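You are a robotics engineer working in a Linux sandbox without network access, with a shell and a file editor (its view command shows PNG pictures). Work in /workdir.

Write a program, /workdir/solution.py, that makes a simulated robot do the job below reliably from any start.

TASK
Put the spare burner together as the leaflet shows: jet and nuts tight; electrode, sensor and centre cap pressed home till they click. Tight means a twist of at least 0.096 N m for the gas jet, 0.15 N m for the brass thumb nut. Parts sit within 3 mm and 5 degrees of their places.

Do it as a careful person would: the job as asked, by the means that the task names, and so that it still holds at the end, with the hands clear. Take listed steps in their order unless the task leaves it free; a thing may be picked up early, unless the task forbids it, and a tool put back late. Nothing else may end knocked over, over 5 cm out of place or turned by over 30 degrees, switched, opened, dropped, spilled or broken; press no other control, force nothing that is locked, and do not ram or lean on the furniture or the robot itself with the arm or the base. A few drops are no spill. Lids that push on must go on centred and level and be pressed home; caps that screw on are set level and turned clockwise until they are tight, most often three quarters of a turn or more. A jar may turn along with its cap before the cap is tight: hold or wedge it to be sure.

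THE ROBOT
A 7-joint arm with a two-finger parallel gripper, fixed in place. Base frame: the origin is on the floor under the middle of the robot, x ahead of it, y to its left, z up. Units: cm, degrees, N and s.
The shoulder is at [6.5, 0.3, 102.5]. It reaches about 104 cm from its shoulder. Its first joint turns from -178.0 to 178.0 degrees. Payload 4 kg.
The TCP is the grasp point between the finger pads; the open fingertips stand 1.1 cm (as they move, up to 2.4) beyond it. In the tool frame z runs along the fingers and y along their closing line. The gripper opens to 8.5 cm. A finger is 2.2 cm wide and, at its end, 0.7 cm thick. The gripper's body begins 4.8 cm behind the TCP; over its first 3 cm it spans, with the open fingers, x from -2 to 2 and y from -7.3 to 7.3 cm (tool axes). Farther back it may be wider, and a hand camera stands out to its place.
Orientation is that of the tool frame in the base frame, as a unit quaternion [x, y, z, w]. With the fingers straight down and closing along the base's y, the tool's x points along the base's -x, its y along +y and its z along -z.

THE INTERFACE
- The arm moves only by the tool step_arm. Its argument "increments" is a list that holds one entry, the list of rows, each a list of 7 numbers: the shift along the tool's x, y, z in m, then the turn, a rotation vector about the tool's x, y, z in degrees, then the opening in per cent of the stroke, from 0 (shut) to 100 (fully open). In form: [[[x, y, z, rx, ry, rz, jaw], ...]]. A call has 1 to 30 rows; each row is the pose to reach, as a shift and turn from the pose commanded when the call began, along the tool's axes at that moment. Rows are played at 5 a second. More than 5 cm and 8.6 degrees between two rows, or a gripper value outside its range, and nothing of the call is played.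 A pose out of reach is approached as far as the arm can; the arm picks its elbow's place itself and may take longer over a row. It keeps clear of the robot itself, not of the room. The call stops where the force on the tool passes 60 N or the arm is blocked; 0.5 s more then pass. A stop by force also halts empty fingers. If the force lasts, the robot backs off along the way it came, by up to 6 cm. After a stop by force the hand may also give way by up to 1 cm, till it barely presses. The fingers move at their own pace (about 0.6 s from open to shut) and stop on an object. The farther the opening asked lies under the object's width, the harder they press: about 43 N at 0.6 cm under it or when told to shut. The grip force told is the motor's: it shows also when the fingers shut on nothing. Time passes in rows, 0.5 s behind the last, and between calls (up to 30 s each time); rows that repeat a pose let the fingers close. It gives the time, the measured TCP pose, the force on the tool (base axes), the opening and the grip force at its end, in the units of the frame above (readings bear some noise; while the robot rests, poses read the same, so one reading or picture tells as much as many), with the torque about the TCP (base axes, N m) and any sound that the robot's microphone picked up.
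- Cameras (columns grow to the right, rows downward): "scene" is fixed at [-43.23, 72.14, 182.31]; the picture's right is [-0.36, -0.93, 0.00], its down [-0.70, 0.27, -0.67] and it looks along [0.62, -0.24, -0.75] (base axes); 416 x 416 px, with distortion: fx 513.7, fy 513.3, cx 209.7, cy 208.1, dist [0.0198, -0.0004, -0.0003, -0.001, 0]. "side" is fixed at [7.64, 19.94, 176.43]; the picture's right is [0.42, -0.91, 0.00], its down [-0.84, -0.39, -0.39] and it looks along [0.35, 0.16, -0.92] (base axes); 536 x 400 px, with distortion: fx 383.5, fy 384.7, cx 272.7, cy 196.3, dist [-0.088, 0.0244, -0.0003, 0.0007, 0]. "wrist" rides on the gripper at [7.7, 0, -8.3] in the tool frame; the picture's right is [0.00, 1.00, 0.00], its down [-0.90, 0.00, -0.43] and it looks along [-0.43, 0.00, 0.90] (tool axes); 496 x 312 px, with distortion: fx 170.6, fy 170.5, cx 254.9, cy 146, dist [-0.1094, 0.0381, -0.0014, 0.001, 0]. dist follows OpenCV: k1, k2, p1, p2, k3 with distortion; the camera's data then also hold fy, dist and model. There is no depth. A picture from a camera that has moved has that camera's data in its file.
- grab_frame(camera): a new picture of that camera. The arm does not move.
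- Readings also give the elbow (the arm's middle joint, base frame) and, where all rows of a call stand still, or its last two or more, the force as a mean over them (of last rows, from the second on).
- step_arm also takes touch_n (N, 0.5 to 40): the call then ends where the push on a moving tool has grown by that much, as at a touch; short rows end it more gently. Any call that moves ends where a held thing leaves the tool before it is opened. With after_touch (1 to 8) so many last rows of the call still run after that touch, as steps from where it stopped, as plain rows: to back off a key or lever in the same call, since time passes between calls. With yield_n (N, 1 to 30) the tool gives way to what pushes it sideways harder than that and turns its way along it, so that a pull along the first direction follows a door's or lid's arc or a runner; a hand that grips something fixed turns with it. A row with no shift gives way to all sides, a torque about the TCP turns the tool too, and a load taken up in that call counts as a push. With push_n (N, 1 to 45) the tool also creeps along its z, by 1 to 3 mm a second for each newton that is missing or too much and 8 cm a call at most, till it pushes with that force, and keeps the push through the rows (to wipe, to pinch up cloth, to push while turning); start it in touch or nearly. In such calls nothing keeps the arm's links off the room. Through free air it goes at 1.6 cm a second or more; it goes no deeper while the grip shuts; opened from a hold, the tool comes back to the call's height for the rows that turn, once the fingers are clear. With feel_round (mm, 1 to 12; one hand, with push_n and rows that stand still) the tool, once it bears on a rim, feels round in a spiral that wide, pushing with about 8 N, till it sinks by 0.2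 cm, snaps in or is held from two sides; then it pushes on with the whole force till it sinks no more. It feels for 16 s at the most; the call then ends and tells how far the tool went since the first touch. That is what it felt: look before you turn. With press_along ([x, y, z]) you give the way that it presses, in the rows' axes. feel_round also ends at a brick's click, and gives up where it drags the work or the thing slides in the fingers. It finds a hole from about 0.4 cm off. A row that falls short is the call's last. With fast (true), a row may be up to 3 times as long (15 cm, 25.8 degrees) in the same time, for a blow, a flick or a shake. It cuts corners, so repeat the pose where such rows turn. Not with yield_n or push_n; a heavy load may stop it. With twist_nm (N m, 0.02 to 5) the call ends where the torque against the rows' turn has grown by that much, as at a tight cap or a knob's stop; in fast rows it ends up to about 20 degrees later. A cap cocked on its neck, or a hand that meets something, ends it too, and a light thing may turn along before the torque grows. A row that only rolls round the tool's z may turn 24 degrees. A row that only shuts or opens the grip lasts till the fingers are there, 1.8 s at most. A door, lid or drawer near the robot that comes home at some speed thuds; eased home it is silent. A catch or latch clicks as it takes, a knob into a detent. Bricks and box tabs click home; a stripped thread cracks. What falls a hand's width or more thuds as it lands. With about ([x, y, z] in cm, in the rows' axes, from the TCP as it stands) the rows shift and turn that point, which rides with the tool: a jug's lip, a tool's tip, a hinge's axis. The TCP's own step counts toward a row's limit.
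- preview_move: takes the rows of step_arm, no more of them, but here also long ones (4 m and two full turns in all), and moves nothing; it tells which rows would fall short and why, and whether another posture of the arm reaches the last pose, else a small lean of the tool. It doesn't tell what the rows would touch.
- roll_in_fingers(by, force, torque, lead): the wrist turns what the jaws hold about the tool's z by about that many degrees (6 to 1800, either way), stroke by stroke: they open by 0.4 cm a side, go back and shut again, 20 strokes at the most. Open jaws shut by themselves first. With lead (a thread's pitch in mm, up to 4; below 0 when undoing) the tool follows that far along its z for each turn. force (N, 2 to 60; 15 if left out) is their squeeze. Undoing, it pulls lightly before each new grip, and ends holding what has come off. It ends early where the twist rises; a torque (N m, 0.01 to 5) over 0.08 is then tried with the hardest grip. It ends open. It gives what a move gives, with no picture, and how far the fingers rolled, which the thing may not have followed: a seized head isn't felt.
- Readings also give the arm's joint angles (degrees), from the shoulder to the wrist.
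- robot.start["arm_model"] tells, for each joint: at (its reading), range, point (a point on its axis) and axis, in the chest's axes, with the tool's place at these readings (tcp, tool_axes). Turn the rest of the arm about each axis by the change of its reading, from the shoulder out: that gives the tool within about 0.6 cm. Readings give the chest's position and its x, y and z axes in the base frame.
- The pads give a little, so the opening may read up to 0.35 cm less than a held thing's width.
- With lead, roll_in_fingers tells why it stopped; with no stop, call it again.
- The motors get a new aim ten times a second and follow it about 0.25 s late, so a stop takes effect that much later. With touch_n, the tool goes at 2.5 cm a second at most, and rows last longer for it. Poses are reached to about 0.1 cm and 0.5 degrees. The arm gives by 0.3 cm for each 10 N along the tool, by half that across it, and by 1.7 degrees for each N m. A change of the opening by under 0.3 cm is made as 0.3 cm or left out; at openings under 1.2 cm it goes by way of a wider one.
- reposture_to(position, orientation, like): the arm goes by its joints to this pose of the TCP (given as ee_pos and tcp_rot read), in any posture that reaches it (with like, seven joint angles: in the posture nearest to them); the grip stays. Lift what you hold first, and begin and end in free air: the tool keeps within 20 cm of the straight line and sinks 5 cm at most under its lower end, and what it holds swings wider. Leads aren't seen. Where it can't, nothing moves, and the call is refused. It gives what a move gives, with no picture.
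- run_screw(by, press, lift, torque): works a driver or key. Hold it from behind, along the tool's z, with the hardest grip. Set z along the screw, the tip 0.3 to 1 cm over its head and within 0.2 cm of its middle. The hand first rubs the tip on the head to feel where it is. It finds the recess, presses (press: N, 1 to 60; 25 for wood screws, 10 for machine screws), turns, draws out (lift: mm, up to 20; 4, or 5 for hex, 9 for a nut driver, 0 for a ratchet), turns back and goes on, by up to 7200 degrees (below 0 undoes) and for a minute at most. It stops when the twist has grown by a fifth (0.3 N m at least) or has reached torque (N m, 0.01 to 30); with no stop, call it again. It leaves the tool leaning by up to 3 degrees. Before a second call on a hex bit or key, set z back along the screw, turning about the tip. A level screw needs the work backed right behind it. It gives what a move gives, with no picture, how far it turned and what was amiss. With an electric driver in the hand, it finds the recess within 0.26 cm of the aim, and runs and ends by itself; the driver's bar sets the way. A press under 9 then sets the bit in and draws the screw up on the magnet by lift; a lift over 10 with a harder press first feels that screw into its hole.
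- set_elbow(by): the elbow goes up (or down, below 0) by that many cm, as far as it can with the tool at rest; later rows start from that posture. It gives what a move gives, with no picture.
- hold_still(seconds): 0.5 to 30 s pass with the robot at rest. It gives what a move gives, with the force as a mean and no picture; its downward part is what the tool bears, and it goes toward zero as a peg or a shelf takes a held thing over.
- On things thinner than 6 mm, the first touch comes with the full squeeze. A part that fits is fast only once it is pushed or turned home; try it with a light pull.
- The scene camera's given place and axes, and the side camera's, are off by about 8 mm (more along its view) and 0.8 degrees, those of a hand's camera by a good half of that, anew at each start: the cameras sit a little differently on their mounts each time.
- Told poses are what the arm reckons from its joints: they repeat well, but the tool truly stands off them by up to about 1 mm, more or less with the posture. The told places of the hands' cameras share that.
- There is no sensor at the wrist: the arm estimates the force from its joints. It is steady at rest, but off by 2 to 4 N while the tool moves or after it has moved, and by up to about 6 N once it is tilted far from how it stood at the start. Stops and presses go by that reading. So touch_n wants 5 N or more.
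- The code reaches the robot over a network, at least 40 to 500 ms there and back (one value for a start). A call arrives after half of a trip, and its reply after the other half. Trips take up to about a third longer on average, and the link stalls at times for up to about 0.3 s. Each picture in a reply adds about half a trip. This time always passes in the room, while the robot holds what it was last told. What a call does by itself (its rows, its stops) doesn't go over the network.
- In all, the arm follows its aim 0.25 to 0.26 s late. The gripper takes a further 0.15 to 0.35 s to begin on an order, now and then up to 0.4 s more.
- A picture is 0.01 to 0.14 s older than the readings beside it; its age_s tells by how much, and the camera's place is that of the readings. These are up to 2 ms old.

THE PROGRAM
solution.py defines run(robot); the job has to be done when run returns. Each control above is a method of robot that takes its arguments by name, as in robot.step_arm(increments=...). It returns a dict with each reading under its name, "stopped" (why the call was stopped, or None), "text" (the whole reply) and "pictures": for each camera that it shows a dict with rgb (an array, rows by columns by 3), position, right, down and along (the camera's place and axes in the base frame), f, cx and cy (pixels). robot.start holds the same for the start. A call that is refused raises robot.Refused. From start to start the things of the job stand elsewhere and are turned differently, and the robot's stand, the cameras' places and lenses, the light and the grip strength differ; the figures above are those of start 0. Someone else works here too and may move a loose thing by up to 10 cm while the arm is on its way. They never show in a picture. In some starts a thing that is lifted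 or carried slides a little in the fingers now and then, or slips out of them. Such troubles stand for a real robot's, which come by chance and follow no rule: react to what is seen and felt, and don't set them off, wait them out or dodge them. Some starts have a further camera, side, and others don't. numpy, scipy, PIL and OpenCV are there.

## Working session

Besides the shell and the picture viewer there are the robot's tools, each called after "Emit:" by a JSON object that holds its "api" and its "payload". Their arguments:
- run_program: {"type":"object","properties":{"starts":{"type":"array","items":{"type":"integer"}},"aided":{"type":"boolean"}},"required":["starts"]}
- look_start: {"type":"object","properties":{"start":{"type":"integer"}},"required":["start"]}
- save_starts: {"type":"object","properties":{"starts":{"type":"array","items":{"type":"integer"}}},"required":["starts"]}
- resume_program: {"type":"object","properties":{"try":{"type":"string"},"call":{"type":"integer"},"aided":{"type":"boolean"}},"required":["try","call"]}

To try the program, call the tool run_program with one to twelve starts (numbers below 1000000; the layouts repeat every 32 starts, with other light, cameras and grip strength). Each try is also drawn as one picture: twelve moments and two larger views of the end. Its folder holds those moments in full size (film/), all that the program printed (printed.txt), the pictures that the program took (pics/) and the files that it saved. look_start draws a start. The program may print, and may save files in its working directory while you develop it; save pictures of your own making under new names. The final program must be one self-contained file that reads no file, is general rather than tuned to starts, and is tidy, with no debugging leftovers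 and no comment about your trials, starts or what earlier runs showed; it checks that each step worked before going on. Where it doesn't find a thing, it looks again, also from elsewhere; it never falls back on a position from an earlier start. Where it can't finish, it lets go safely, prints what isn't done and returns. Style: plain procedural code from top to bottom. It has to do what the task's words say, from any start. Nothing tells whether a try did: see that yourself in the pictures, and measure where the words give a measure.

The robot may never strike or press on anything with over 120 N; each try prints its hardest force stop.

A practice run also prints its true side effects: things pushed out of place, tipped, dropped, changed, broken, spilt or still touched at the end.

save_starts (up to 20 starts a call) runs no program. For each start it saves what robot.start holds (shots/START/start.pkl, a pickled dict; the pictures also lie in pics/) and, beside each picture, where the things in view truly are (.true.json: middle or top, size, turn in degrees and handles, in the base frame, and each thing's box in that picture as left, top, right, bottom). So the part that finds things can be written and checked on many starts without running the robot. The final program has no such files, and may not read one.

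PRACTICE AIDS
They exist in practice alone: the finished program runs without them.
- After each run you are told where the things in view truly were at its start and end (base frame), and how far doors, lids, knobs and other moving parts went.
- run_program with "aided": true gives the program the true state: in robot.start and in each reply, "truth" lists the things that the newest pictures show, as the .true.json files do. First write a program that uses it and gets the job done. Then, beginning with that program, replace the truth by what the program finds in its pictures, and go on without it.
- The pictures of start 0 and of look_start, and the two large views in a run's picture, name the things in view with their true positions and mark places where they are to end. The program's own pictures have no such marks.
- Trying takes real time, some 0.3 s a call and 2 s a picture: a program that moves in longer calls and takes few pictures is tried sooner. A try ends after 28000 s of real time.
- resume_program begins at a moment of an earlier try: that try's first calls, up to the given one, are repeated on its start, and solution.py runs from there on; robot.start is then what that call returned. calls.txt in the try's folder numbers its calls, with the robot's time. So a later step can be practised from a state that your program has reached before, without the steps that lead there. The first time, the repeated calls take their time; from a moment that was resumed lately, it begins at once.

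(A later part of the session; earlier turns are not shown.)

```bash
cd /workdir; wc -l src/*; diff -r dev/old/src_027 src | head -400
```

```text
   94 src/10_head.py
  127 src/20_cam.py
  178 src/22_edges.py
  201 src/25_arm.py
  167 src/30_pan.py
  155 src/40_parts.py
  242 src/50_grip.py
  201 src/60_fit.py
   19 src/90_run.py
 1384 total
diff -r dev/old/src_027/10_head.py src/10_head.py
45c45
<     CAP: [[(0, 0), (2.42, 0), (2.42, 0.9), (0, 1.4)]],
---
>     CAP: [[(0, 0.6), (1.0, 0.6), (1.0, 0), (2.42, 0), (2.42, 0.9), (0, 1.4)]],
69c69,70
< TIPS = {JET: (90, 132), SLEEVE: (90,), ELECTRODE: (90,), SENSOR: (90,), NUT: (90, 180), GUARD: (90,)}
---
> TIPS = {JET: (90, 132), SLEEVE: (90,), ELECTRODE: (90,), SENSOR: (90,), RING: (20,), NUT: (90, 180),
>         CAP: (40, 90, 140, 180), GUARD: (38, 73, 90)}
diff -r dev/old/src_027/22_edges.py src/22_edges.py
31a32
>     top = max([0] + [height for section in sections for _, height in section])
33,34c34,35
<     return {"edges": edges, "flanks": flanks, "solid": cv2.erode(solid, np.ones((3, 3))), "skin": skin,
<             "radius": skin[:, 0].max(), "height": max([0] + [h for section in sections for _, h in section])}
---
>     return {"edges": edges, "flanks": flanks, "solid": cv2.erode(solid, np.ones((3, 3))),
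>             "skin": np.vstack([skin, top * UP]), "radius": skin[:, 0].max(), "height": top}
42a44
> SHAPES["hollow"] = {**SHAPES[CAP], "edges": circle(1.0, 0), "flanks": np.zeros((0, 6))}
51a54,57
> 
> 
> def foot_down(thing):
>     return tilt_of(thing) < 45
diff -r dev/old/src_027/40_parts.py src/40_parts.py
26c26
<     for tilt in TIPS.get(name, ()):
---
>     for tilt in TIPS[name]:
110,111c110,111
<     period = DETAILS[thing["name"]][1]
<     things = max((moved(with_details(things[0]), angle * TURN_Z) for angle in np.arange(0, period, 1.0)),
---
>     spin = np.append(np.zeros(3), thing["frame"][:, 2])
>     things = max((moved(with_details(things[0]), angle * spin) for angle in range(DETAILS[thing["name"]][1])),
115a116,123
> def propped_up(views, things):
>     """Let things rise and lean, as they do where one side of them rests on something."""
>     ranges = np.array([(0.6, 0.3), (0.6, 0.3), (1.2, 0.3), (12, 4), (12, 4)])
>     for scale in (1.0, 0.4):
>         things = align(views, things, np.eye(5, 6), *scale * ranges)
>     return refine(views, things, np.eye(5, 6))
> 
> 
118c126,127
<     disc = middle + 0.7 * circle(1, 0)[:, [0, 1]] @ [np.cross(UP, facing), UP]
---
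>     across = unit(np.cross(UP, facing))
>     disc = middle + 0.7 * circle(1, 0)[:, :2] @ [across, np.cross(facing, across)]
127c136,138
<         return support(views, things)[0] + 0.08 * (abs(tilt_of(things[0]) - 90) < 60)
---
>         # The cap's outline is much alike both ways up; the hollow in its underside tells.
>         hollow = support(views, [{**things[0], "name": "hollow"}])[0] if name == CAP else 0
>         return support(views, things)[0] + 0.6 * hollow + 0.08 * (abs(tilt_of(things[0]) - 90) < 60)
135c146,149
<     if name == GUARD and tilt_of(thing) > 30:
---
>     if name in (RING, CAP, GUARD):
>         propped = max((propped_up(views, things) for things in ways), key=merit)
>         thing = propped[0] if merit(propped) > merit([thing]) + 0.06 else thing
>     if name == GUARD and not foot_down(thing):
140c154
<             thing = {**thing, "foot": top, "frame": turn(180 * UP) @ thing["frame"]}
---
>             thing = {**thing, "foot": top, "frame": thing["frame"] * [-1, 1, -1]}
diff -r dev/old/src_027/50_grip.py src/50_grip.py
38c38
<     lowest = skin_of(thing)[:, 2].min() + (grip if tilt_of(thing) < 30 else 0.15)
---
>     lowest = skin_of(thing)[:, 2].min() + (grip if foot_down(thing) else 0.15)
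44c44
<     """A pose for gripping a part, and its cost: upright if that reaches, and so that a fallen part can be righted."""
---
>     """A pose for gripping a part, and its cost: along its axis if that reaches, else so that it can be righted."""
47,50c47,52
<     if tilt_of(thing) < 30:
<         ways = [(heading, pitch, abs(pitch) / 8) for pitch in (0, 10, 20, -10, 30, -20, 40, -30) for heading in headings]
<         if name == RING:
<             ways = [(h, pitch, cost + abs(wrap(h - headings[0], 180)) / 150) for h, pitch, cost in ways]
---
>     if foot_down(thing):
>         ahead, aside = (np.degrees(np.arcsin(level(headings + side) @ axis)) for side in (0, 90))
>         costs = abs(aside) / 3 + (name == RING) * abs(wrap(headings - headings[0], 180)) / 150
>         ways = [(heading, lean - slant, cost + abs(lean) / 8) for lean in (0, 10, 20, -10, 30, -20, 40, -30)
>                 for heading, slant, cost in zip(headings, ahead, costs)]
>         ways = [way for way in ways if -40 < way[1] < 60]
136c138
<     if name in S["astray"] and name in TIPS:
---
>     if name in S["astray"]:
139c141
<     stands = tilt_of(thing) < 30
---
>     stands = foot_down(thing)
```

```bash
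cd /workdir; cat src/10_head.py src/40_parts.py
```

```text
"""Put the spare burner together as its leaflet shows.

The hand camera measures the pan and the parts by matching their shapes to the edges in its
pictures. Each part is then picked up, set on its place, made fast and looked at once more.

Lengths are in cm, angles in degrees, forces in N. Heights count from the bench top. A heading is
the direction, seen from above, in which the tool's x axis (the side of the hand camera) points.
"""
import cv2
import numpy as np
from scipy.ndimage import map_coordinates
from scipy.optimize import least_squares
from scipy.spatial.transform import Rotation

BENCH = 74.0
UP = np.array([0.0, 0.0, 1.0])
SHOULDER = np.array([6.5, 0.3, 102.5])
UPPER_ARM, FOREARM, WRIST_TO_TCP = 42.1, 31.4, 31.0
STROKE = 8.52
CAMERA_ON_TOOL = np.array([7.7, 0.0, -8.3])
CAMERA_AXES_ON_TOOL = np.array([[0.0, 1.0, 0.0], [-0.9018, 0.0, -0.4321], [-0.4321, 0.0, 0.9018]]).T

# The bench stands against the wall of a glass dome, which leans in over it: the dome's middle as seen
# from the pan (out, left, height) and its radius. Then points of the hand and the room that each needs.
DOME, DOME_RADIUS = (-192.3, 90.5, -26.8), 252.3
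HAND_POINTS = np.array([[0, 0, -WRIST_TO_TCP], [10, 4, -6.3], [10, -4, -6.3], [10, 4, -12], [10, -4, -12],
                        [0, 7.3, -6], [0, -7.3, -6]])
HAND_ROOM = np.array([10.5, 3, 3, 3, 3, 3.5, 3.5])

PAN_RADIUS, PAN_FLOOR, SOCKET_OUT, SOCKET_TOP, POST_OUT, HOLDER_TOP = 10.55, 0.9, 7.8, 2.8, 8.2, 2.0

JET, SLEEVE, ELECTRODE, SENSOR = "gas jet", "air sleeve", "spark electrode", "flame sensor"
RING, NUT, CAP, GUARD = "burner ring", "brass thumb nut", "centre cap", "spark guard"
PROBES = (ELECTRODE, SENSOR)

# Half sections of the round things as (radius, height): out along the foot, then up the outside.
SECTIONS = {
    JET: [[(0.45, 0), (1.1, 0), (1.1, 0.9), (0.93, 0.95), (0.4, 1.8), (0, 1.8)]],
    SLEEVE: [[(1.6, 0), (1.9, 0), (1.9, 2.8), (1.62, 2.8)]],
    ELECTRODE: [[(0, 0), (0.3, 0), (0.3, 1.4), (0.65, 1.4), (0.62, 3.85), (0.1, 4.0), (0.1, 4.9), (0, 4.9)]],
    SENSOR: [[(0, 0), (0.3, 0), (0.3, 1.4), (0.65, 1.4), (0.65, 2.95), (0.3, 3.1), (0.27, 4.9), (0, 5.1)]],
    RING: [[(4.8, 0.8), (5.55, 0.7), (5.55, 1.32), (4.75, 1.32)], [(0, 0), (1.72, 0), (1.72, 2.42), (0, 2.42)],
           [(0, 2.42), (0.9, 2.42), (0.9, 3.1), (0, 3.1)]],
    NUT: [[(0.36, 0), (0.68, 0), (0.68, 0.7), (1.23, 0.7), (1.23, 2.17), (0.36, 2.17)]],
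    CAP: [[(0, 0.6), (1.0, 0.6), (1.0, 0), (2.42, 0), (2.42, 0.9), (0, 1.4)]],
    GUARD: [[(0, 0), (1.42, 0), (1.39, 6.1), (0, 6.2)]],
    "pan": [[(0, 0), (10.52, 0), (10.55, 2.1), (10.14, 2.1), (9.85, 0.95), (0, 0.95)],
            [(0, 0.95), (1.52, 0.95), (1.43, 1.5), (0, 1.5)], [(0, 1.5), (0.4, 1.5), (0.4, 2.4), (0, 2.4)]],
    "socket": [[(0.42, 0.9), (1.09, 0.9), (1.09, 2.8), (0.42, 2.8)]],
    "post": [[(0, 0.9), (0.87, 0.9), (0.79, 3.73), (0, 3.73)], [(0, 3.73), (0.23, 3.73), (0.23, 5.0), (0, 5.0)]],
}

# width: between the fingers. grip: the fingertips' height over the foot; lift: the same for carrying, where it
# differs. entry, meet, seat: the foot's height where it strikes the rim when it is off centre, where it comes
# to rest when it is on, and when it is home. aside: an offset at which it surely strikes that rim.
# lead, torque: for screwing. shoulder: where a push fit can be pressed from above.
PARTS = {
    JET: dict(width=2.15, grip=0.2, entry=2.4, meet=1.98, seat=1.5, aside=0.6, lead=1.5, torque=0.2),
    SLEEVE: dict(width=3.75, grip=1.2, entry=1.5, meet=0.92, seat=0.92, aside=0.3),
    ELECTRODE: dict(width=1.3, grip=1.85, entry=2.8, meet=1.62, seat=1.55, aside=0.7, shoulder=4.0),
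    SENSOR: dict(width=1.3, grip=1.85, entry=2.8, meet=1.62, seat=1.55, aside=0.7, shoulder=3.1),
    RING: dict(width=3.6, grip=1.5, entry=5.0, meet=3.76, seat=3.76, aside=0.6),
    NUT: dict(width=2.4, grip=1.1, lift=0.5, entry=5.0, meet=4.74, seat=4.1, aside=0.5, lead=1.0, torque=0.28),
    CAP: dict(width=4.8, grip=0.25, entry=6.85, meet=6.38, seat=6.2, aside=0.65, shoulder=1.4),
    GUARD: dict(width=2.9, grip=4.5, entry=2.8, meet=0.9, seat=0.9, aside=0.42),
}

# The tilts at which a dropped part may come to rest, and the tilt from which a part falls back on its foot.
TIPS = {JET: (90, 132), SLEEVE: (90,), ELECTRODE: (90,), SENSOR: (90,), RING: (20,), NUT: (90, 180),
        CAP: (40, 90, 140, 180), GUARD: (38, 73, 90)}
STEADY = {JET: 55, SLEEVE: 45, RING: 45, NUT: 15, CAP: 45, GUARD: 12}

# For each part a ring on it (radius, height), and the bounds of the colour seen there. A colour is the
# logarithm of red over green, of green over blue, and of the brightness, all against the pan's floor.
BRASS = ([-0.05, 0.45, -0.7], [0.35, 1.5, 1.5])
COLOURS = {
    JET: (0.6, 0.9, BRASS), NUT: (0.75, 1.5, BRASS), RING: (0.4, 2.8, BRASS),
    SLEEVE: (1.2, 1.5, ([-0.25, -0.25, -0.6], [0.35, 0.4, 1.2])),
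    GUARD: (0.8, 4.0, ([-0.25, -0.25, -0.4], [0.25, 0.3, 1.5])),
    CAP: (1.5, 1.0, ([-0.2, -0.2, -0.7], [0.15, 0.15, 0.4])),
    ELECTRODE: (0.2, 2.7, ([-0.2, -0.15, 0.55], [0.2, 0.2, 2.0])),
    SENSOR: (0.3, 2.2, ([0.4, 0.3, -0.8], [1.1, 1.2, 0.6])),
}

# The leaflet's steps: a part and its place, out toward the orange socket and to the left of that.
STEPS = [(JET, 0, 0), (SLEEVE, 0, 0), (ELECTRODE, -SOCKET_OUT, 0), (SENSOR, SOCKET_OUT, 0), (RING, 0, 0),
         (NUT, 0, POST_OUT), (NUT, 0, -POST_OUT), (CAP, 0, 0), (GUARD, -SOCKET_OUT, 0)]

ATTEMPTS = 18                      # at each step
S = {}                             # what the program knows at the moment


class GiveUp(Exception):
    """The job can't be carried on."""


# ---------------------------------------------------------------- finding the parts

def tint(views, thing):
    """How well the colour at the thing's place suits it; 1 at best."""
    radius, height, (low, high) = COLOURS[thing["name"]]
    ring = thing["foot"] + circle(radius, height)[:, :3] @ thing["frame"].T
    light = np.vstack([light[seen] for light, seen in (colours(cam, ring[None]) for cam in views)])
    if len(light) == 0:
        return 0.0
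    red, green, blue = np.median(light, 0) - S["grey"]
    colour = np.array([red - green, green - blue, (red + green + blue) / 3])
    off = np.linalg.norm(colour - np.clip(colour, low, high))
    return float(np.exp(-(off / 0.25) ** 2))


def standing(name):
    """The part as it is laid out, over the origin."""
    return [upright(name, at((0, 0), 0.6), floor=HOLDER_TOP) if name in PROBES else upright(name, at((0, 0), 0))]


def fallen(name, step):
    """The other ways in which the part may rest over the origin: tipped every so many degrees round, or on its head."""
    shape, ways = SHAPES[name], []
    for tilt in TIPS[name]:
        for angle in np.arange(0.0, 360.0, 360 if tilt == 180 else step):
            thing = {**upright(name, (0, 0, 0)), "frame": turn(angle * UP) @ turn([0, tilt, 0])}
            foot = at(-middle_of(thing), -skin_of(thing)[:, 2].min())
            ways += [{**thing, "foot": foot + rest * UP} for rest in (0, HOLDER_TOP)[:1 + (name in PROBES)]]
    return ways


def scan(views, ways, tiles):
    """The likeliest sightings of a part that rests in one of these ways on one of these 4 cm tiles."""
    amounts, found = lattice((2, 0.25), (2, 0.25)).reshape(-1, 2), []
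    slide = np.hstack([level(S["pan"][2] + np.array([0, 90])), np.zeros((2, 3))])
    for tile in tiles:
        near = [cam for cam in sorted(views, key=lambda cam: gap(cam["origin"], tile))
                if colours(cam, tile[None, None] + UP)[1].all()][:4]
        for way in ways if len(near) > 1 else []:
            things = moved([way], np.append(tile - BENCH * UP, np.zeros(3)))
            scores = support(near, things, slide, amounts)
            if scores.max() > 0.15:
                things = moved(things, amounts[scores.argmax()] @ slide)
                found.append((scores.max() * (0.2 + tint(near, things[0])), things, near))
    sightings = []
    for _, things, near in sorted(found, key=lambda f: -f[0])[:10 + len(ways)]:
        thing = align(near, things, SLIDE, (0.24, 0.08), (0.24, 0.08))[0]
        if all(gap(middle_of(thing), place) > 1.5 for name, place in S["false leads"] if name == thing["name"]):
            sightings.append({**thing, "score": support(near, [thing])[0] * tint(near, thing)})
    return sightings


def sort_out(sightings, wanted):
    """Keep the best sightings that don't overlap, as many of each part as are wanted."""
    kept = []
    for thing in sorted(sightings, key=lambda t: -t["score"]):
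        room = all(gap(middle_of(thing), middle_of(other)) + 0.4
                   > SHAPES[thing["name"]]["radius"] + SHAPES[other["name"]]["radius"] for other in kept)
        names = [other["name"] for other in kept]
        if thing["score"] > 0.2 and room and names.count(thing["name"]) < wanted.count(thing["name"]):
            kept.append(thing)
    return kept


def survey():
    """Look over the bench from two sides and list the parts that are still loose.

    If the next part has gone astray, it is also sought in the pan and fallen over.
    """
    wanted = [step[0] for step in STEPS if step not in S["done"]]
    astray, shift = wanted[0] in S["astray"], (0, 4, -4)[S["surveys"] % 3]
    S["surveys"] += 1
    stations = [(-10 + shift, left + shift, 18, -90) for left in (-16, -2, 12, 26)]
    stations += [(shift / 2, left + shift, 18, 90) for left in (22, 8, -6, -20)]
    stations += [(-4, -8, 11, 90), (0, 3, 11, 90), (-5, 0, 11, 0), (-13, 0, 11, 0)] * astray
    views = [look_from(on_pan(out, left, height), S["pan"][2] + heading) for out, left, height, heading in stations]
    pan_has_moved(min(views, key=lambda cam: gap(cam["origin"], S["pan"])), 0)
    for cam in views:
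        for thing in fitted_parts():
            blank_out(cam, thing)

    places = lattice((32, 4), (36, 4)).reshape(-1, 2)
    bench = [on_pan(out, left, 0) for out, left in places
             if np.hypot(out, left) > 9 and out < (29 if left < -2 else 13)]
    sightings = [thing for name in dict.fromkeys(wanted) for thing in scan(views, standing(name), bench)]
    if astray:
        name = wanted[0]
        ways = fallen(name, 15 if SHAPES[name]["height"] > 3 else 30)
        pan = [on_pan(out, left, PAN_FLOOR) for out, left in places if np.hypot(out, left) < 12]
        inside = scan(views, ways + standing(name) * (name not in PROBES), pan)
        sightings += scan(views, ways, bench)
        sightings += [thing for thing in inside if gap(middle_of(thing), S["pan"]) < PAN_RADIUS - 1
                      and all(gap(middle_of(thing), piece["foot"]) > 1.2 for piece in pan_pieces(S["pan"]))]
    S["loose"] = sort_out(sightings, wanted)

    probes = [thing["foot"] for thing in S["loose"] if thing["floor"] == HOLDER_TOP]
    if len(probes) == 2 and gap(*probes) < 7:
        along = unit(probes[1] - probes[0])
        S["clutter"] = list(at(np.mean(probes, 0), HOLDER_TOP)
                            + lattice((5.5, 1.1), (2.2, 1.1)).reshape(-1, 2) @ [along, np.cross(UP, along)])


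def measure(cam, thing):
    """The exact place and turn of a standing part, from a picture taken straight above it."""
    things = refine([cam], align([cam], [thing], SLIDE, (1.2, 0.08), (1.2, 0.08)), SLIDE)
    if thing["name"] not in DETAILS:
        return things[0]
    spin = np.append(np.zeros(3), thing["frame"][:, 2])
    things = max((moved(with_details(things[0]), angle * spin) for angle in range(DETAILS[thing["name"]][1])),
                 key=lambda things: support([cam], things[1:])[0])
    return refine([cam], things, SLIDE_AND_TURN)[0]


def propped_up(views, things):
    """Let things rise and lean, as they do where one side of them rests on something."""
    ranges = np.array([(0.6, 0.3), (0.6, 0.3), (1.2, 0.3), (12, 4), (12, 4)])
    for scale in (1.0, 0.4):
        things = align(views, things, np.eye(5, 6), *scale * ranges)
    return refine(views, things, np.eye(5, 6))


def end_shade(views, middle, facing):
    """How bright the darker part of a round end is, in the pictures that face it."""
    across = unit(np.cross(UP, facing))
    disc = middle + 0.7 * circle(1, 0)[:, :2] @ [across, np.cross(facing, across)]
    light = [light[seen] for cam in views if unit(cam["origin"] - middle) @ facing > 0.25
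             for light, seen in [colours(cam, disc[None])] if seen.any()]
    return np.percentile(np.vstack(light).mean(1), 30) if light else S["grey"].mean()


def resting(views, thing):
    """How a part that may have fallen over rests, from pictures taken all round it."""
    def merit(things):
        # The cap's outline is much alike both ways up; the hollow in its underside tells.
        hollow = support(views, [{**things[0], "name": "hollow"}])[0] if name == CAP else 0
        return support(views, things)[0] + 0.6 * hollow + 0.08 * (abs(tilt_of(things[0]) - 90) < 60)

    name, place = thing["name"], middle_of(thing)
    shift = np.array([*place[:2], PAN_FLOOR * (gap(place, S["pan"]) < PAN_RADIUS), 0, 0, 0])
    ways = [align(views, moved([way], shift), SLIDE, (2.1, 0.15), (2.1, 0.15))
            for way in standing(name) + fallen(name, 12)]
    ways = [refine(views, things, SLIDE_AND_TURN) for things in sorted(ways, key=merit)[-6:]]
    thing = max(ways, key=merit)[0]
    if name in (RING, CAP, GUARD):
        propped = max((propped_up(views, things) for things in ways), key=merit)
        thing = propped[0] if merit(propped) > merit([thing]) + 0.06 else thing
    if name == GUARD and not foot_down(thing):
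        # Its outline is the same both ways round; the foot is the open, dark end.
        axis = thing["frame"][:, 2]
        top = thing["foot"] + SHAPES[name]["height"] * axis
        if end_shade(views, top, axis) < end_shade(views, thing["foot"], -axis):
            thing = {**thing, "foot": top, "frame": thing["frame"] * [-1, 1, -1]}
    return thing
```

```bash
cd /workdir; cat src/50_grip.py src/60_fit.py src/90_run.py
```

```text
# ---------------------------------------------------------------- choosing poses for the hand

def obstacles(leave_out=None):
    """Points on everything that the hand has to keep clear of."""
    things = pan_pieces(S["pan"]) + fitted_parts() + [thing for thing in S["loose"] if thing is not leave_out]
    leaflet = [on_pan(13 + height / 2, left, height) for height in range(0, 28, 2) for left in range(-6, 43, 2)]
    column = [at(SHOULDER, height) + point for height in range(0, 30, 3) for point in circle(8, 0)[::2, :3]]
    return np.vstack([skin_of(thing) for thing in things] + leaflet + column + S["clutter"])


def crowding(pose, opening, points):
    """How hemmed in the hand is at this pose: 0 with room all round, over 10 where it would strike."""
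    boxes = np.vstack([hand_boxes(opening), [[[2, -4, -12], [10, 4, -6.3]], [[-4.6, -4.6, -36], [4.6, 4.6, -12]]]])
    local = (points[np.linalg.norm(points - pose[:3], axis=1) < 38] - pose[:3]) @ tool_axes(*pose[3:])
    local = local[np.abs(local[:, :2]).max(1) < 12, None]
    room = np.linalg.norm(np.maximum(np.maximum(boxes[:, 0] - local, local - boxes[:, 1]), 0), axis=2).min(1)
    return float((np.maximum(1.5 - room, 0) ** 2).sum() / 40 + 10 * (room < 0.12).any())


def best_pose(options, opening, points):
    """The best of some (pose, cost) options that the arm reaches, also when lifted; with its cost."""
    best = (None, np.inf)
    for pose, cost in options:
        pose = np.array([*pose[:3], outward(pose) + wrap(pose[3] - outward(pose)), pose[4]])
        cost += abs(pose[3] - outward(pose) - 30) / 600 + abs(pose[3] - S["pose"][3]) / 600
        if cost < best[1] and reachable(pose) and reachable(np.array([*at(pose, 13), *pose[3:]])):
            cost += crowding(pose, opening, points)
            best = min(best, (pose, cost), key=lambda option: option[1])
    return best


def grip_pose(thing, heading, pitch, grip, width):
    """The pose at which the pads' ends lie on the part, grip cm from its foot."""
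    axes, tip = tool_axes(heading, pitch), fingertip(width)
    tcp = thing["foot"] + (grip + 0.5) * thing["frame"][:, 2] - axes @ [-0.4 * np.clip(pitch / 20, -1, 1), 0, tip - 0.5]
    lowest = skin_of(thing)[:, 2].min() + (grip if foot_down(thing) else 0.15)
    tcp[2] = max(tcp[2], lowest - tip * axes[2, 2] + 1.1 * abs(axes[2, 0]))
    return np.array([*tcp, heading, pitch])


def choose_grip(thing, grip, width):
    """A pose for gripping a part, and its cost: along its axis if that reaches, else so that it can be righted."""
    name, (across, _, axis) = thing["name"], thing["frame"].T
    headings = heading_of(across) + 90 + np.arange(0, 360, 60 if name == JET else 15)
    if foot_down(thing):
        ahead, aside = (np.degrees(np.arcsin(level(headings + side) @ axis)) for side in (0, 90))
        costs = abs(aside) / 3 + (name == RING) * abs(wrap(headings - headings[0], 180)) / 150
        ways = [(heading, lean - slant, cost + abs(lean) / 8) for lean in (0, 10, 20, -10, 30, -20, 40, -30)
                for heading, slant, cost in zip(headings, ahead, costs)]
        ways = [way for way in ways if -40 < way[1] < 60]
    elif tilt_of(thing) > 150:
        ways = [(heading, pitch, cost) for pitch, cost in ((-30, 0), (-20, 2), (0, 5)) for heading in headings]
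    else:
        along = heading_of(axis)
        ways = [(along, -30, 0), (along, -20, 1), (along + 180, 60, 1.5)]
        ways += [(along + back, pitch, 5 + abs(pitch) / 30) for back in (0, 180) for pitch in (0, 20, -20)]
    options = [(grip_pose(thing, heading, pitch, grip, width), cost) for heading, pitch, cost in ways]
    return best_pose(options, width + 1.5, obstacles(thing))


def choose_grip_by_ends(thing):
    """The same, and the width, for a part that lies against something so that no finger gets in beside it."""
    skin, along = skin_of(thing), heading_of(thing["frame"][:, 2])
    length = np.ptp(skin @ level(along))
    height = skin[:, 2].min() - BENCH + 0.15 + fingertip(length)
    options = [([*at(middle_of(thing) + off * level(heading), height), heading, 0.0], abs(off))
               for heading in (along + 90, along - 90) for off in (0, 0.6, -0.6)]
    return *best_pose(options, length + 1.5, obstacles(thing)), length


def pose_over(place, heading):
    """A pose that puts the hand camera straight over a place, or as nearly as the arm gets."""
    options = []
    for pitch in (0, 10, 20, 30):
        for change in sorted(range(-150, 181, 30), key=abs):
            eye = tool_axes(heading + change, pitch) @ CAMERA_ON_TOOL
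            pose = np.array([*at(place - eye, 11), outward(place) + wrap(heading + change - outward(place)), pitch])
            near = within_reach(pose + [0, 0, 2, 0, 0]) - [0, 0, 2, 0, 0]
            options.append((near, pitch / 20 + abs(change) / 40 + gap(near, pose)))
    return best_pose(options, 5, obstacles())[0]


def hover_over(thing, pose):
    """A grip's pose, raised till the fingertips are clear of the thing."""
    axes = tool_axes(*pose[3:])
    tips = pose[2] + 2.45 * axes[2, 2] - 1.1 * abs(axes[2, 0])
    return pose + [0, 0, max(skin_of(thing)[:, 2].max() + 1.0 - tips, 1.0), 0, 0]


# ---------------------------------------------------------------- picking up and carrying

def holding():
    return S["held"] is not None and abs(S["reading"]["opening"] - S["held"]["width"]) < 0.45


def held_part(pose=None):
    """The held part in the room: as it is now, or with the hand at a pose."""
    tcp, axes = measured() if pose is None else (pose[:3], tool_axes(*pose[3:]))
    return {**S["held"], "foot": tcp + axes @ S["held"]["foot"], "frame": axes @ S["held"]["frame"]}


def close_on(thing, pose, width):
    """Go down round a part from over it, and grip it; True if the fingers found it there."""
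    opening = S["opening"]
    if descend(pose):
        set_fingers(0)
        tcp, axes = measured()
        centring = (middle_of(thing) - tcp) @ axes * [0, 1, 0]
        S["held"] = {"name": thing["name"], "foot": (thing["foot"] - tcp) @ axes - centring,
                     "frame": axes.T @ thing["frame"], "floor": -1.0, "width": width}
        if holding():
            return True
        S["held"] = None
        set_fingers(opening)
    else:
        S["clutter"] += [carried([0, side * (opening / 2 + 0.35), fingertip(opening)]) for side in (1, -1)]
    move(hover_over(thing, S["pose"]), pace=1.5)
    return False


def look_round(place):
    """Slanting pictures of a place from four sides, as far as the hand has room."""
    views, points = [], obstacles()
    for side in outward(place) + np.array([-130, -45, 45, 130]):
        options = [([*at(place + off * level(side + change), 9.5), side + change, 0], abs(change) / 50 + (7 - off) / 4)
                   for change in (0, 20, -20) for off in (7, 3, -1, -5)]
        pose, cost = best_pose(options, STROKE, points)
        if cost < 5 and travel(pose, STROKE):
            views.append(look())
    return views


def pick_up(thing):
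    """Measure a part from close by, look once more just before the grip, and take hold of it."""
    name, lead, views, width = thing["name"], middle_of(thing), [], PARTS[thing["name"]]["width"]
    if name in S["astray"]:
        views = look_round(lead)
        thing.update(resting(views, thing) if views else {})
    stands = foot_down(thing)
    grip = PARTS[name].get("lift" if stands else "grip", PARTS[name]["grip"])
    pose, cost = choose_grip(thing, grip, width)
    if cost > 10 and 70 < tilt_of(thing) < 150:
        pose, cost, width = min((pose, cost, width), choose_grip_by_ends(thing), key=lambda option: option[1])
    opening = min(width + 1.5, STROKE)
    lookout = pose_over(middle_of(thing), pose[3]) if stands and pose is not None else None
    if lookout is not None:
        travel(lookout, opening)
        views = [look()]
        thing.update(measure(views[0], thing))
        pose = choose_grip(thing, grip, width)[0]
    if pose is None or support(views, [thing])[0] < (0.28 if stands else 0.21):
        S["false leads"].append((name, lead))
        return False
    if not travel(hover_over(thing, pose), opening):
        return False
    views.append(look())
    if support(views[-1:], [thing], SLIDE, lattice((0.2, 0.05), (0.2, 0.05)).reshape(-1, 2)).max() < 0.15:
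        return False
    if stands:
        thing.update(refine(views, with_details(thing), SLIDE_AND_TURN if name in DETAILS else SLIDE)[0])
        pose = grip_pose(thing, *pose[3:], grip, width)
    return close_on(thing, pose, width)


def righting_pitch():
    """The tool's pitch at which the held part stands upright; out of range if it is held by its ends."""
    axis = S["held"]["frame"][:, 2]
    return float(np.degrees(np.arctan2(axis[0], -axis[2]))) if abs(axis[1]) < 0.5 else 180.0


def pose_for(foot, heading, pitch):
    """The pose that puts the held part's foot there."""
    return np.array([*(foot - tool_axes(heading, pitch) @ S["held"]["foot"]), heading, pitch])


def hang(pitch):
    """How far the held part or the fingers reach under the TCP at this pitch."""
    tip = fingertip(S["held"]["width"])
    return float(-(np.vstack([skin_of(S["held"]), [1.1, 0, tip], [-1.1, 0, tip]]) @ tool_axes(0, pitch)[2]).min())


def carry_over(pose):
    """Lift the held part clear of everything and bring it over a pose; True if it is still held."""
    things = pan_pieces(S["pan"]) + fitted_parts() + S["loose"]
    clear = max(skin_of(thing)[:, 2].max() for thing in things) - BENCH + 1.3
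    height = clear + max(hang(pitch) for pitch in np.linspace(S["pose"][4], pose[4], 5))
    for _ in range(2):
        if S["pose"][2] < BENCH + height - 2.5:
            move(S["pose"][:3] + 2 * UP, pace=1.0)
        if not holding() or travel(np.array([*at(pose, height), *pose[3:]]), height=height):
            break
    return holding()


def note_slide(cam):
    """Correct the hold by a picture, in case the part has slid or turned between the fingers."""
    motions = np.array([SHIFT_X, SHIFT_Y, SHIFT_Z, TURN_Z])
    things = align([cam], with_details(held_part()), motions, (0.3, 0.15), (0.3, 0.15), (1.0, 0.1), (5, 1))
    things = refine([cam], things, motions)
    if support([cam], things)[0] > 0.35:
        tcp, axes = measured()
        S["held"].update(foot=(things[0]["foot"] - tcp) @ axes, frame=axes.T @ things[0]["frame"])


def let_go():
    """Open the fingers and rise clear of the part that they held."""
    thing, S["held"] = held_part(), None
    set_fingers(min(thing["width"] + 1.5, STROKE))
    move(hover_over(thing, S["pose"]), pace=1.0)
    return thing


def set_down():
    """Put the held part on a free spot of the bench: on its foot if it can be, or else so that it can be righted."""
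    name, axis = S["held"]["name"], S["held"]["frame"][:, 2]
    pitch = np.clip(righting_pitch(), -30, 60)
    stands = abs(righting_pitch() - pitch) < STEADY.get(name, 0)
    if not stands:
        pitch = min(range(-30, 61, 2), key=lambda pitch: abs(tool_axes(0, pitch)[2] @ axis) + abs(pitch) / 1000)
    spots = [on_pan(0, 0, 0) + (PAN_RADIUS + distance + 4 * (name == RING)) * level(S["pan"][2] + angle)
             for angle in range(70, 291, 20) for distance in (5.5, 9)]
    points, options = obstacles(), []
    for spot in [spot for spot in spots if (spot - on_pan(0, 0, 0)) @ level(S["pan"][2]) > -14]:
        room = np.hypot(*(points - spot)[:, :2].T).min() - (9 if name == RING else 3)
        for side in range(-135, 136, 45):
            pose = pose_for(spot, outward(spot) + side, pitch)
            pose[2] = BENCH + hang(pitch)
            cost = max(3 - room, 0) + gap(spot, S["pose"]) / 30 + abs(abs(side) - 90) / 60
            if not stands:
                cost += min(choose_grip(held_part(pose), PARTS[name]["grip"], PARTS[name]["width"])[1], 9)
            options.append((pose, cost))
    pose = best_pose(options, S["held"]["width"] + 1.5, points)[0]
    if pose is None:
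        pose = np.array([*at(S["pose"], hang(S["pose"][4])), *S["pose"][3:]])
    if carry_over(pose):
        descend(pose + [0, 0, 1.5, 0, 0], pace=1.0)
        S["idle force"] = S["reading"]["ft_force"][2]
        sink(np.zeros(3), pose[:3] - 0.1 * UP, 5)
        S["loose"].insert(0, let_go())
    S["held"] = None


# ---------------------------------------------------------------- fitting the parts

def rest_height(name, pitch):
    """How low the held part's foot goes on its place; steeply leaning fingers let it only part of the way in."""
    return PARTS[name]["entry"] - 0.7 if pitch > 35 and name in PROBES else PARTS[name]["meet"]


def choose_placing(step):
    """The pose at which the held part stands upright on its place, and what it costs."""
    name, pitch = step[0], righting_pitch()
    if not -36 < pitch < (73 if name in PROBES else 43):
        return None, np.inf
    pitch = pitch if abs(pitch) > 1.5 else 0.0
    headings = S["pan"][2] + np.arange(0, 360, 15)
    if name == RING:
        lugs = heading_of(tool_axes(0, pitch) @ S["held"]["frame"][:, 0])
        headings = S["pan"][2] + np.array([90, -90]) - lugs
    foot = on_pan(*step[1:], rest_height(name, pitch))
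    return best_pose([(pose_for(foot, heading, pitch), 0) for heading in headings],
                     PARTS[name]["width"] + 1.5, obstacles())


def lower_onto(place, entry, rest):
    """Bring the held part's foot over a place and lower it till it bears; returns its height."""
    spot = S["held"]["foot"]
    move(pose_for(at(place, carried(spot)[2] - BENCH), *S["pose"][3:]))
    reached = sink(spot, at(place, max(entry - 0.5, rest - 0.25)), 5)
    if reached[2] < BENCH + entry - 0.45:
        reached = sink(spot, at(reached, rest), 6)
    return reached[2] - BENCH


def feel_into_place(step, pose):
    """Lower the held part onto its place; True if it is on."""
    part, place, snaps = PARTS[step[0]], on_pan(*step[1:], 0), S["snaps"]
    entry, rest = part["entry"], rest_height(step[0], pose[4])
    enough = rest + max(0.15, 0.2 * (entry - rest))
    S["idle force"] = S["reading"]["ft_force"][2]
    descend(pose_for(at(place, entry + 0.9), *pose[3:]), pace=0.4)
    if lower_onto(place, entry, rest) < enough or S["snaps"] > snaps or not holding():
        return holding()

    # It bears on the rim, or else it has slid down between the fingers. A touch off to the side tells which.
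    move(S["pose"][:3] + (entry - rest + 0.3) * UP, pace=0.5)
    slide = lower_onto(place + part["aside"] * level(pose[3] + 90), entry, entry) - entry
    S["held"]["foot"] = S["held"]["foot"] - max(slide, 0) * measured()[1][2]
    move(S["pose"][:3] + 0.5 * UP, pace=0.5)
    if not holding() or lower_onto(place, entry, rest) < enough or S["snaps"] > snaps:
        return holding()

    play([S["pose"]] * 2, [S["opening"]] * 2, push_n=7, feel_round=3.5, press_along=(-UP @ S["aim"][1]).tolist())
    foot = held_part()["foot"]
    sank = "sank" in S["reading"]["text"] and foot[2] < BENCH + enough and gap(foot, place) < 0.6
    return holding() and (sank or S["snaps"] > snaps)


def put_on(step):
    """Carry the held part to its place, check the pan and the hold there, and set it on; True if it is on."""
    checked = False
    for _ in range(6):
        pose, cost = choose_placing(step)
        if cost > 10 or not carry_over(pose):
            break
        if checked and feel_into_place(step, pose):
            return True
        if checked:
            checked = False
            continue
        cam = look()
        if step[0] == RING:
            note_slide(cam)
        blank_out(cam, held_part())
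        checked = not pan_has_moved(cam, 0.5)
    return False


def leave_on_place(step):
    """Let go of the step's part if it is held; returns it as it stands on its place."""
    thing = seated(step, PARTS[step[0]]["meet"])
    if S["held"] is not None:
        felt = let_go()
        thing.update(foot=np.array([*felt["foot"][:2], thing["foot"][2]]), frame=turn(heading_of(felt["frame"][:, 0]) * UP))
    return thing


def grip_on_place(thing):
    """Take hold of a part that stands on its place, with the hand as upright as can be."""
    part = PARTS[thing["name"]]
    pose = choose_grip(thing, part["grip"], part["width"])[0]
    return (pose is not None and travel(hover_over(thing, pose), part["width"] + 1.5, 0)
            and close_on(thing, pose, part["width"]))


def screw_tight(step):
    """Turn the part clockwise till the twist has risen to its torque, with a fresh grip and if need be a second one.

    Returns whether it came tight, and by what share of its thread the fingers have turned it.
    """
    part, tight, rolled = PARTS[step[0]], False, 0.0
    for _ in range(2):
        if tight or not grip_on_place(leave_on_place(step)):
            continue
        for _ in range(4):
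            reply = take_reading(S["robot"].roll_in_fingers(by=1800, force=15, torque=part["torque"], lead=part["lead"]))
            resync()
            S["opening"], tight = reply["opening"], "rose to the torque" in reply["text"]
            rolled += reply["fingers rolled"]
            if tight or reply["stopped"] or abs(reply["opening"] - part["width"] - 1) > 0.6:
                break
        let_go()
    return tight, rolled / 3600 * part["lead"] / (part["meet"] - part["seat"])


def press_home(step, snaps):
    """Push the part till it snaps in: in the grip at first, and if it slides there, from above."""
    part = PARTS[step[0]]
    if S["held"] is not None and abs(S["pose"][4]) <= 25 and S["snaps"] == snaps:
        spot = S["held"]["foot"]
        sink(spot, at(carried(spot), part["seat"] - 0.3), 24)
    thing = leave_on_place(step)
    for _ in range(2):
        pose = choose_grip(thing, part["shoulder"] + 0.25, 0.4)[0]
        if S["snaps"] > snaps or pose is None or not travel(hover_over(thing, pose), 2.0, 0):
            break
        descend(pose)
        set_fingers(0)
        S["idle force"] = S["reading"]["ft_force"][2]
        sink(np.zeros(3), measured()[0] - 1.2 * UP, 32)
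        set_fingers(2.0)
        move(hover_over(thing, pose), pace=1.0)
    return S["snaps"] > snaps


def seen_on_place(step):
    """The step's part as it is seen on its place, or None. In doubt the camera looks from further sides."""
    views = []
    for heading in (None, 90, -90):
        if heading is not None:
            views.append(look_from(on_pan(*step[1:], 12), S["pan"][2] + heading))
            pan_has_moved(views[-1], 0)
        things = with_details(seated(step, PARTS[step[0]]["seat"]))[:1 + (step[0] == RING)]
        views = views or [look()]
        found = align(views, things, np.eye(3, 6), (0.2, 0.1), (0.2, 0.1), (1.3, 0.05))
        score = support(views, found)[0]
        if score > 0.36 and abs(found[0]["foot"][2] - things[0]["foot"][2]) < 0.3:
            break
    return found[0] if score > 0.28 else None


def make_fast(step, snaps):
    """Finish a step whose part is on its place; True if it is home. One that is loose there is taken off again."""
    part = PARTS[step[0]]
    if "shoulder" in part and press_home(step, snaps):
        return True
    tight, share = screw_tight(step) if "lead" in part else (False, 0.0)
    leave_on_place(step)
    thing = seen_on_place(step)
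    if thing is None:
        return False
    down = thing["foot"][2] < BENCH + part["seat"] + 0.35 or share > 0.75
    if down and "shoulder" not in part and tight == ("lead" in part):
        return True
    if grip_on_place(thing) and (tight or "shoulder" in part):
        let_go()
        raise GiveUp(f"the {step[0]} is on its place but won't go home")
    return False


def carry_out(step):
    """Do one step of the leaflet, fetching the part anew whenever it isn't where it should be."""
    name, blanks = step[0], 0
    for attempt in range(ATTEMPTS):
        if attempt == 2:
            S["astray"].add(name)
        if all(thing["name"] != name for thing in S["loose"]):
            survey()
        thing = next((thing for thing in S["loose"] if thing["name"] == name), None)
        if thing is None:
            blanks += 1
            if blanks == 4:
                break
            S["false leads"] = []
            S["astray"].add(name)
            continue
        taken, snaps = pick_up(thing), S["snaps"]
        S["loose"] = [other for other in S["loose"] if other is not thing]
        if not taken:
            continue
        on = put_on(step)
        if not on and not holding():
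            S["held"] = None
            on = gap(S["pose"], on_pan(*step[1:], 0)) < 4 and seen_on_place(step) is not None
        if on and make_fast(step, snaps):
            S["done"].append(step)
            return
        if holding():
            set_down()
        S["astray"].add(name)
    raise GiveUp(f"the {name} couldn't be fetched and fitted")


def run(robot):
    S.update(robot=robot, reading=robot.start, opening=STROKE, mount=np.zeros(6), snaps=0, held=None, dome=None,
             done=[], loose=[], clutter=[], astray=set(), surveys=0)
    S["false leads"] = []
    resync()
    try:
        find_pan()
        for step in STEPS:
            carry_out(step)
        print("The burner is put together.")
    except (GiveUp, robot.Refused) as reason:
        print(f"Stopped: {reason}.")
        print("Not done:", ", ".join(step[0] for step in STEPS if step not in S["done"]))
        if holding():
            set_down()
    move([*S["pose"][:2], max(S["pose"][2], BENCH + 12)], pace=2.0)
    move(within_reach(np.array([*at(S["pose"], 25), S["pose"][3], 0.0])))
```

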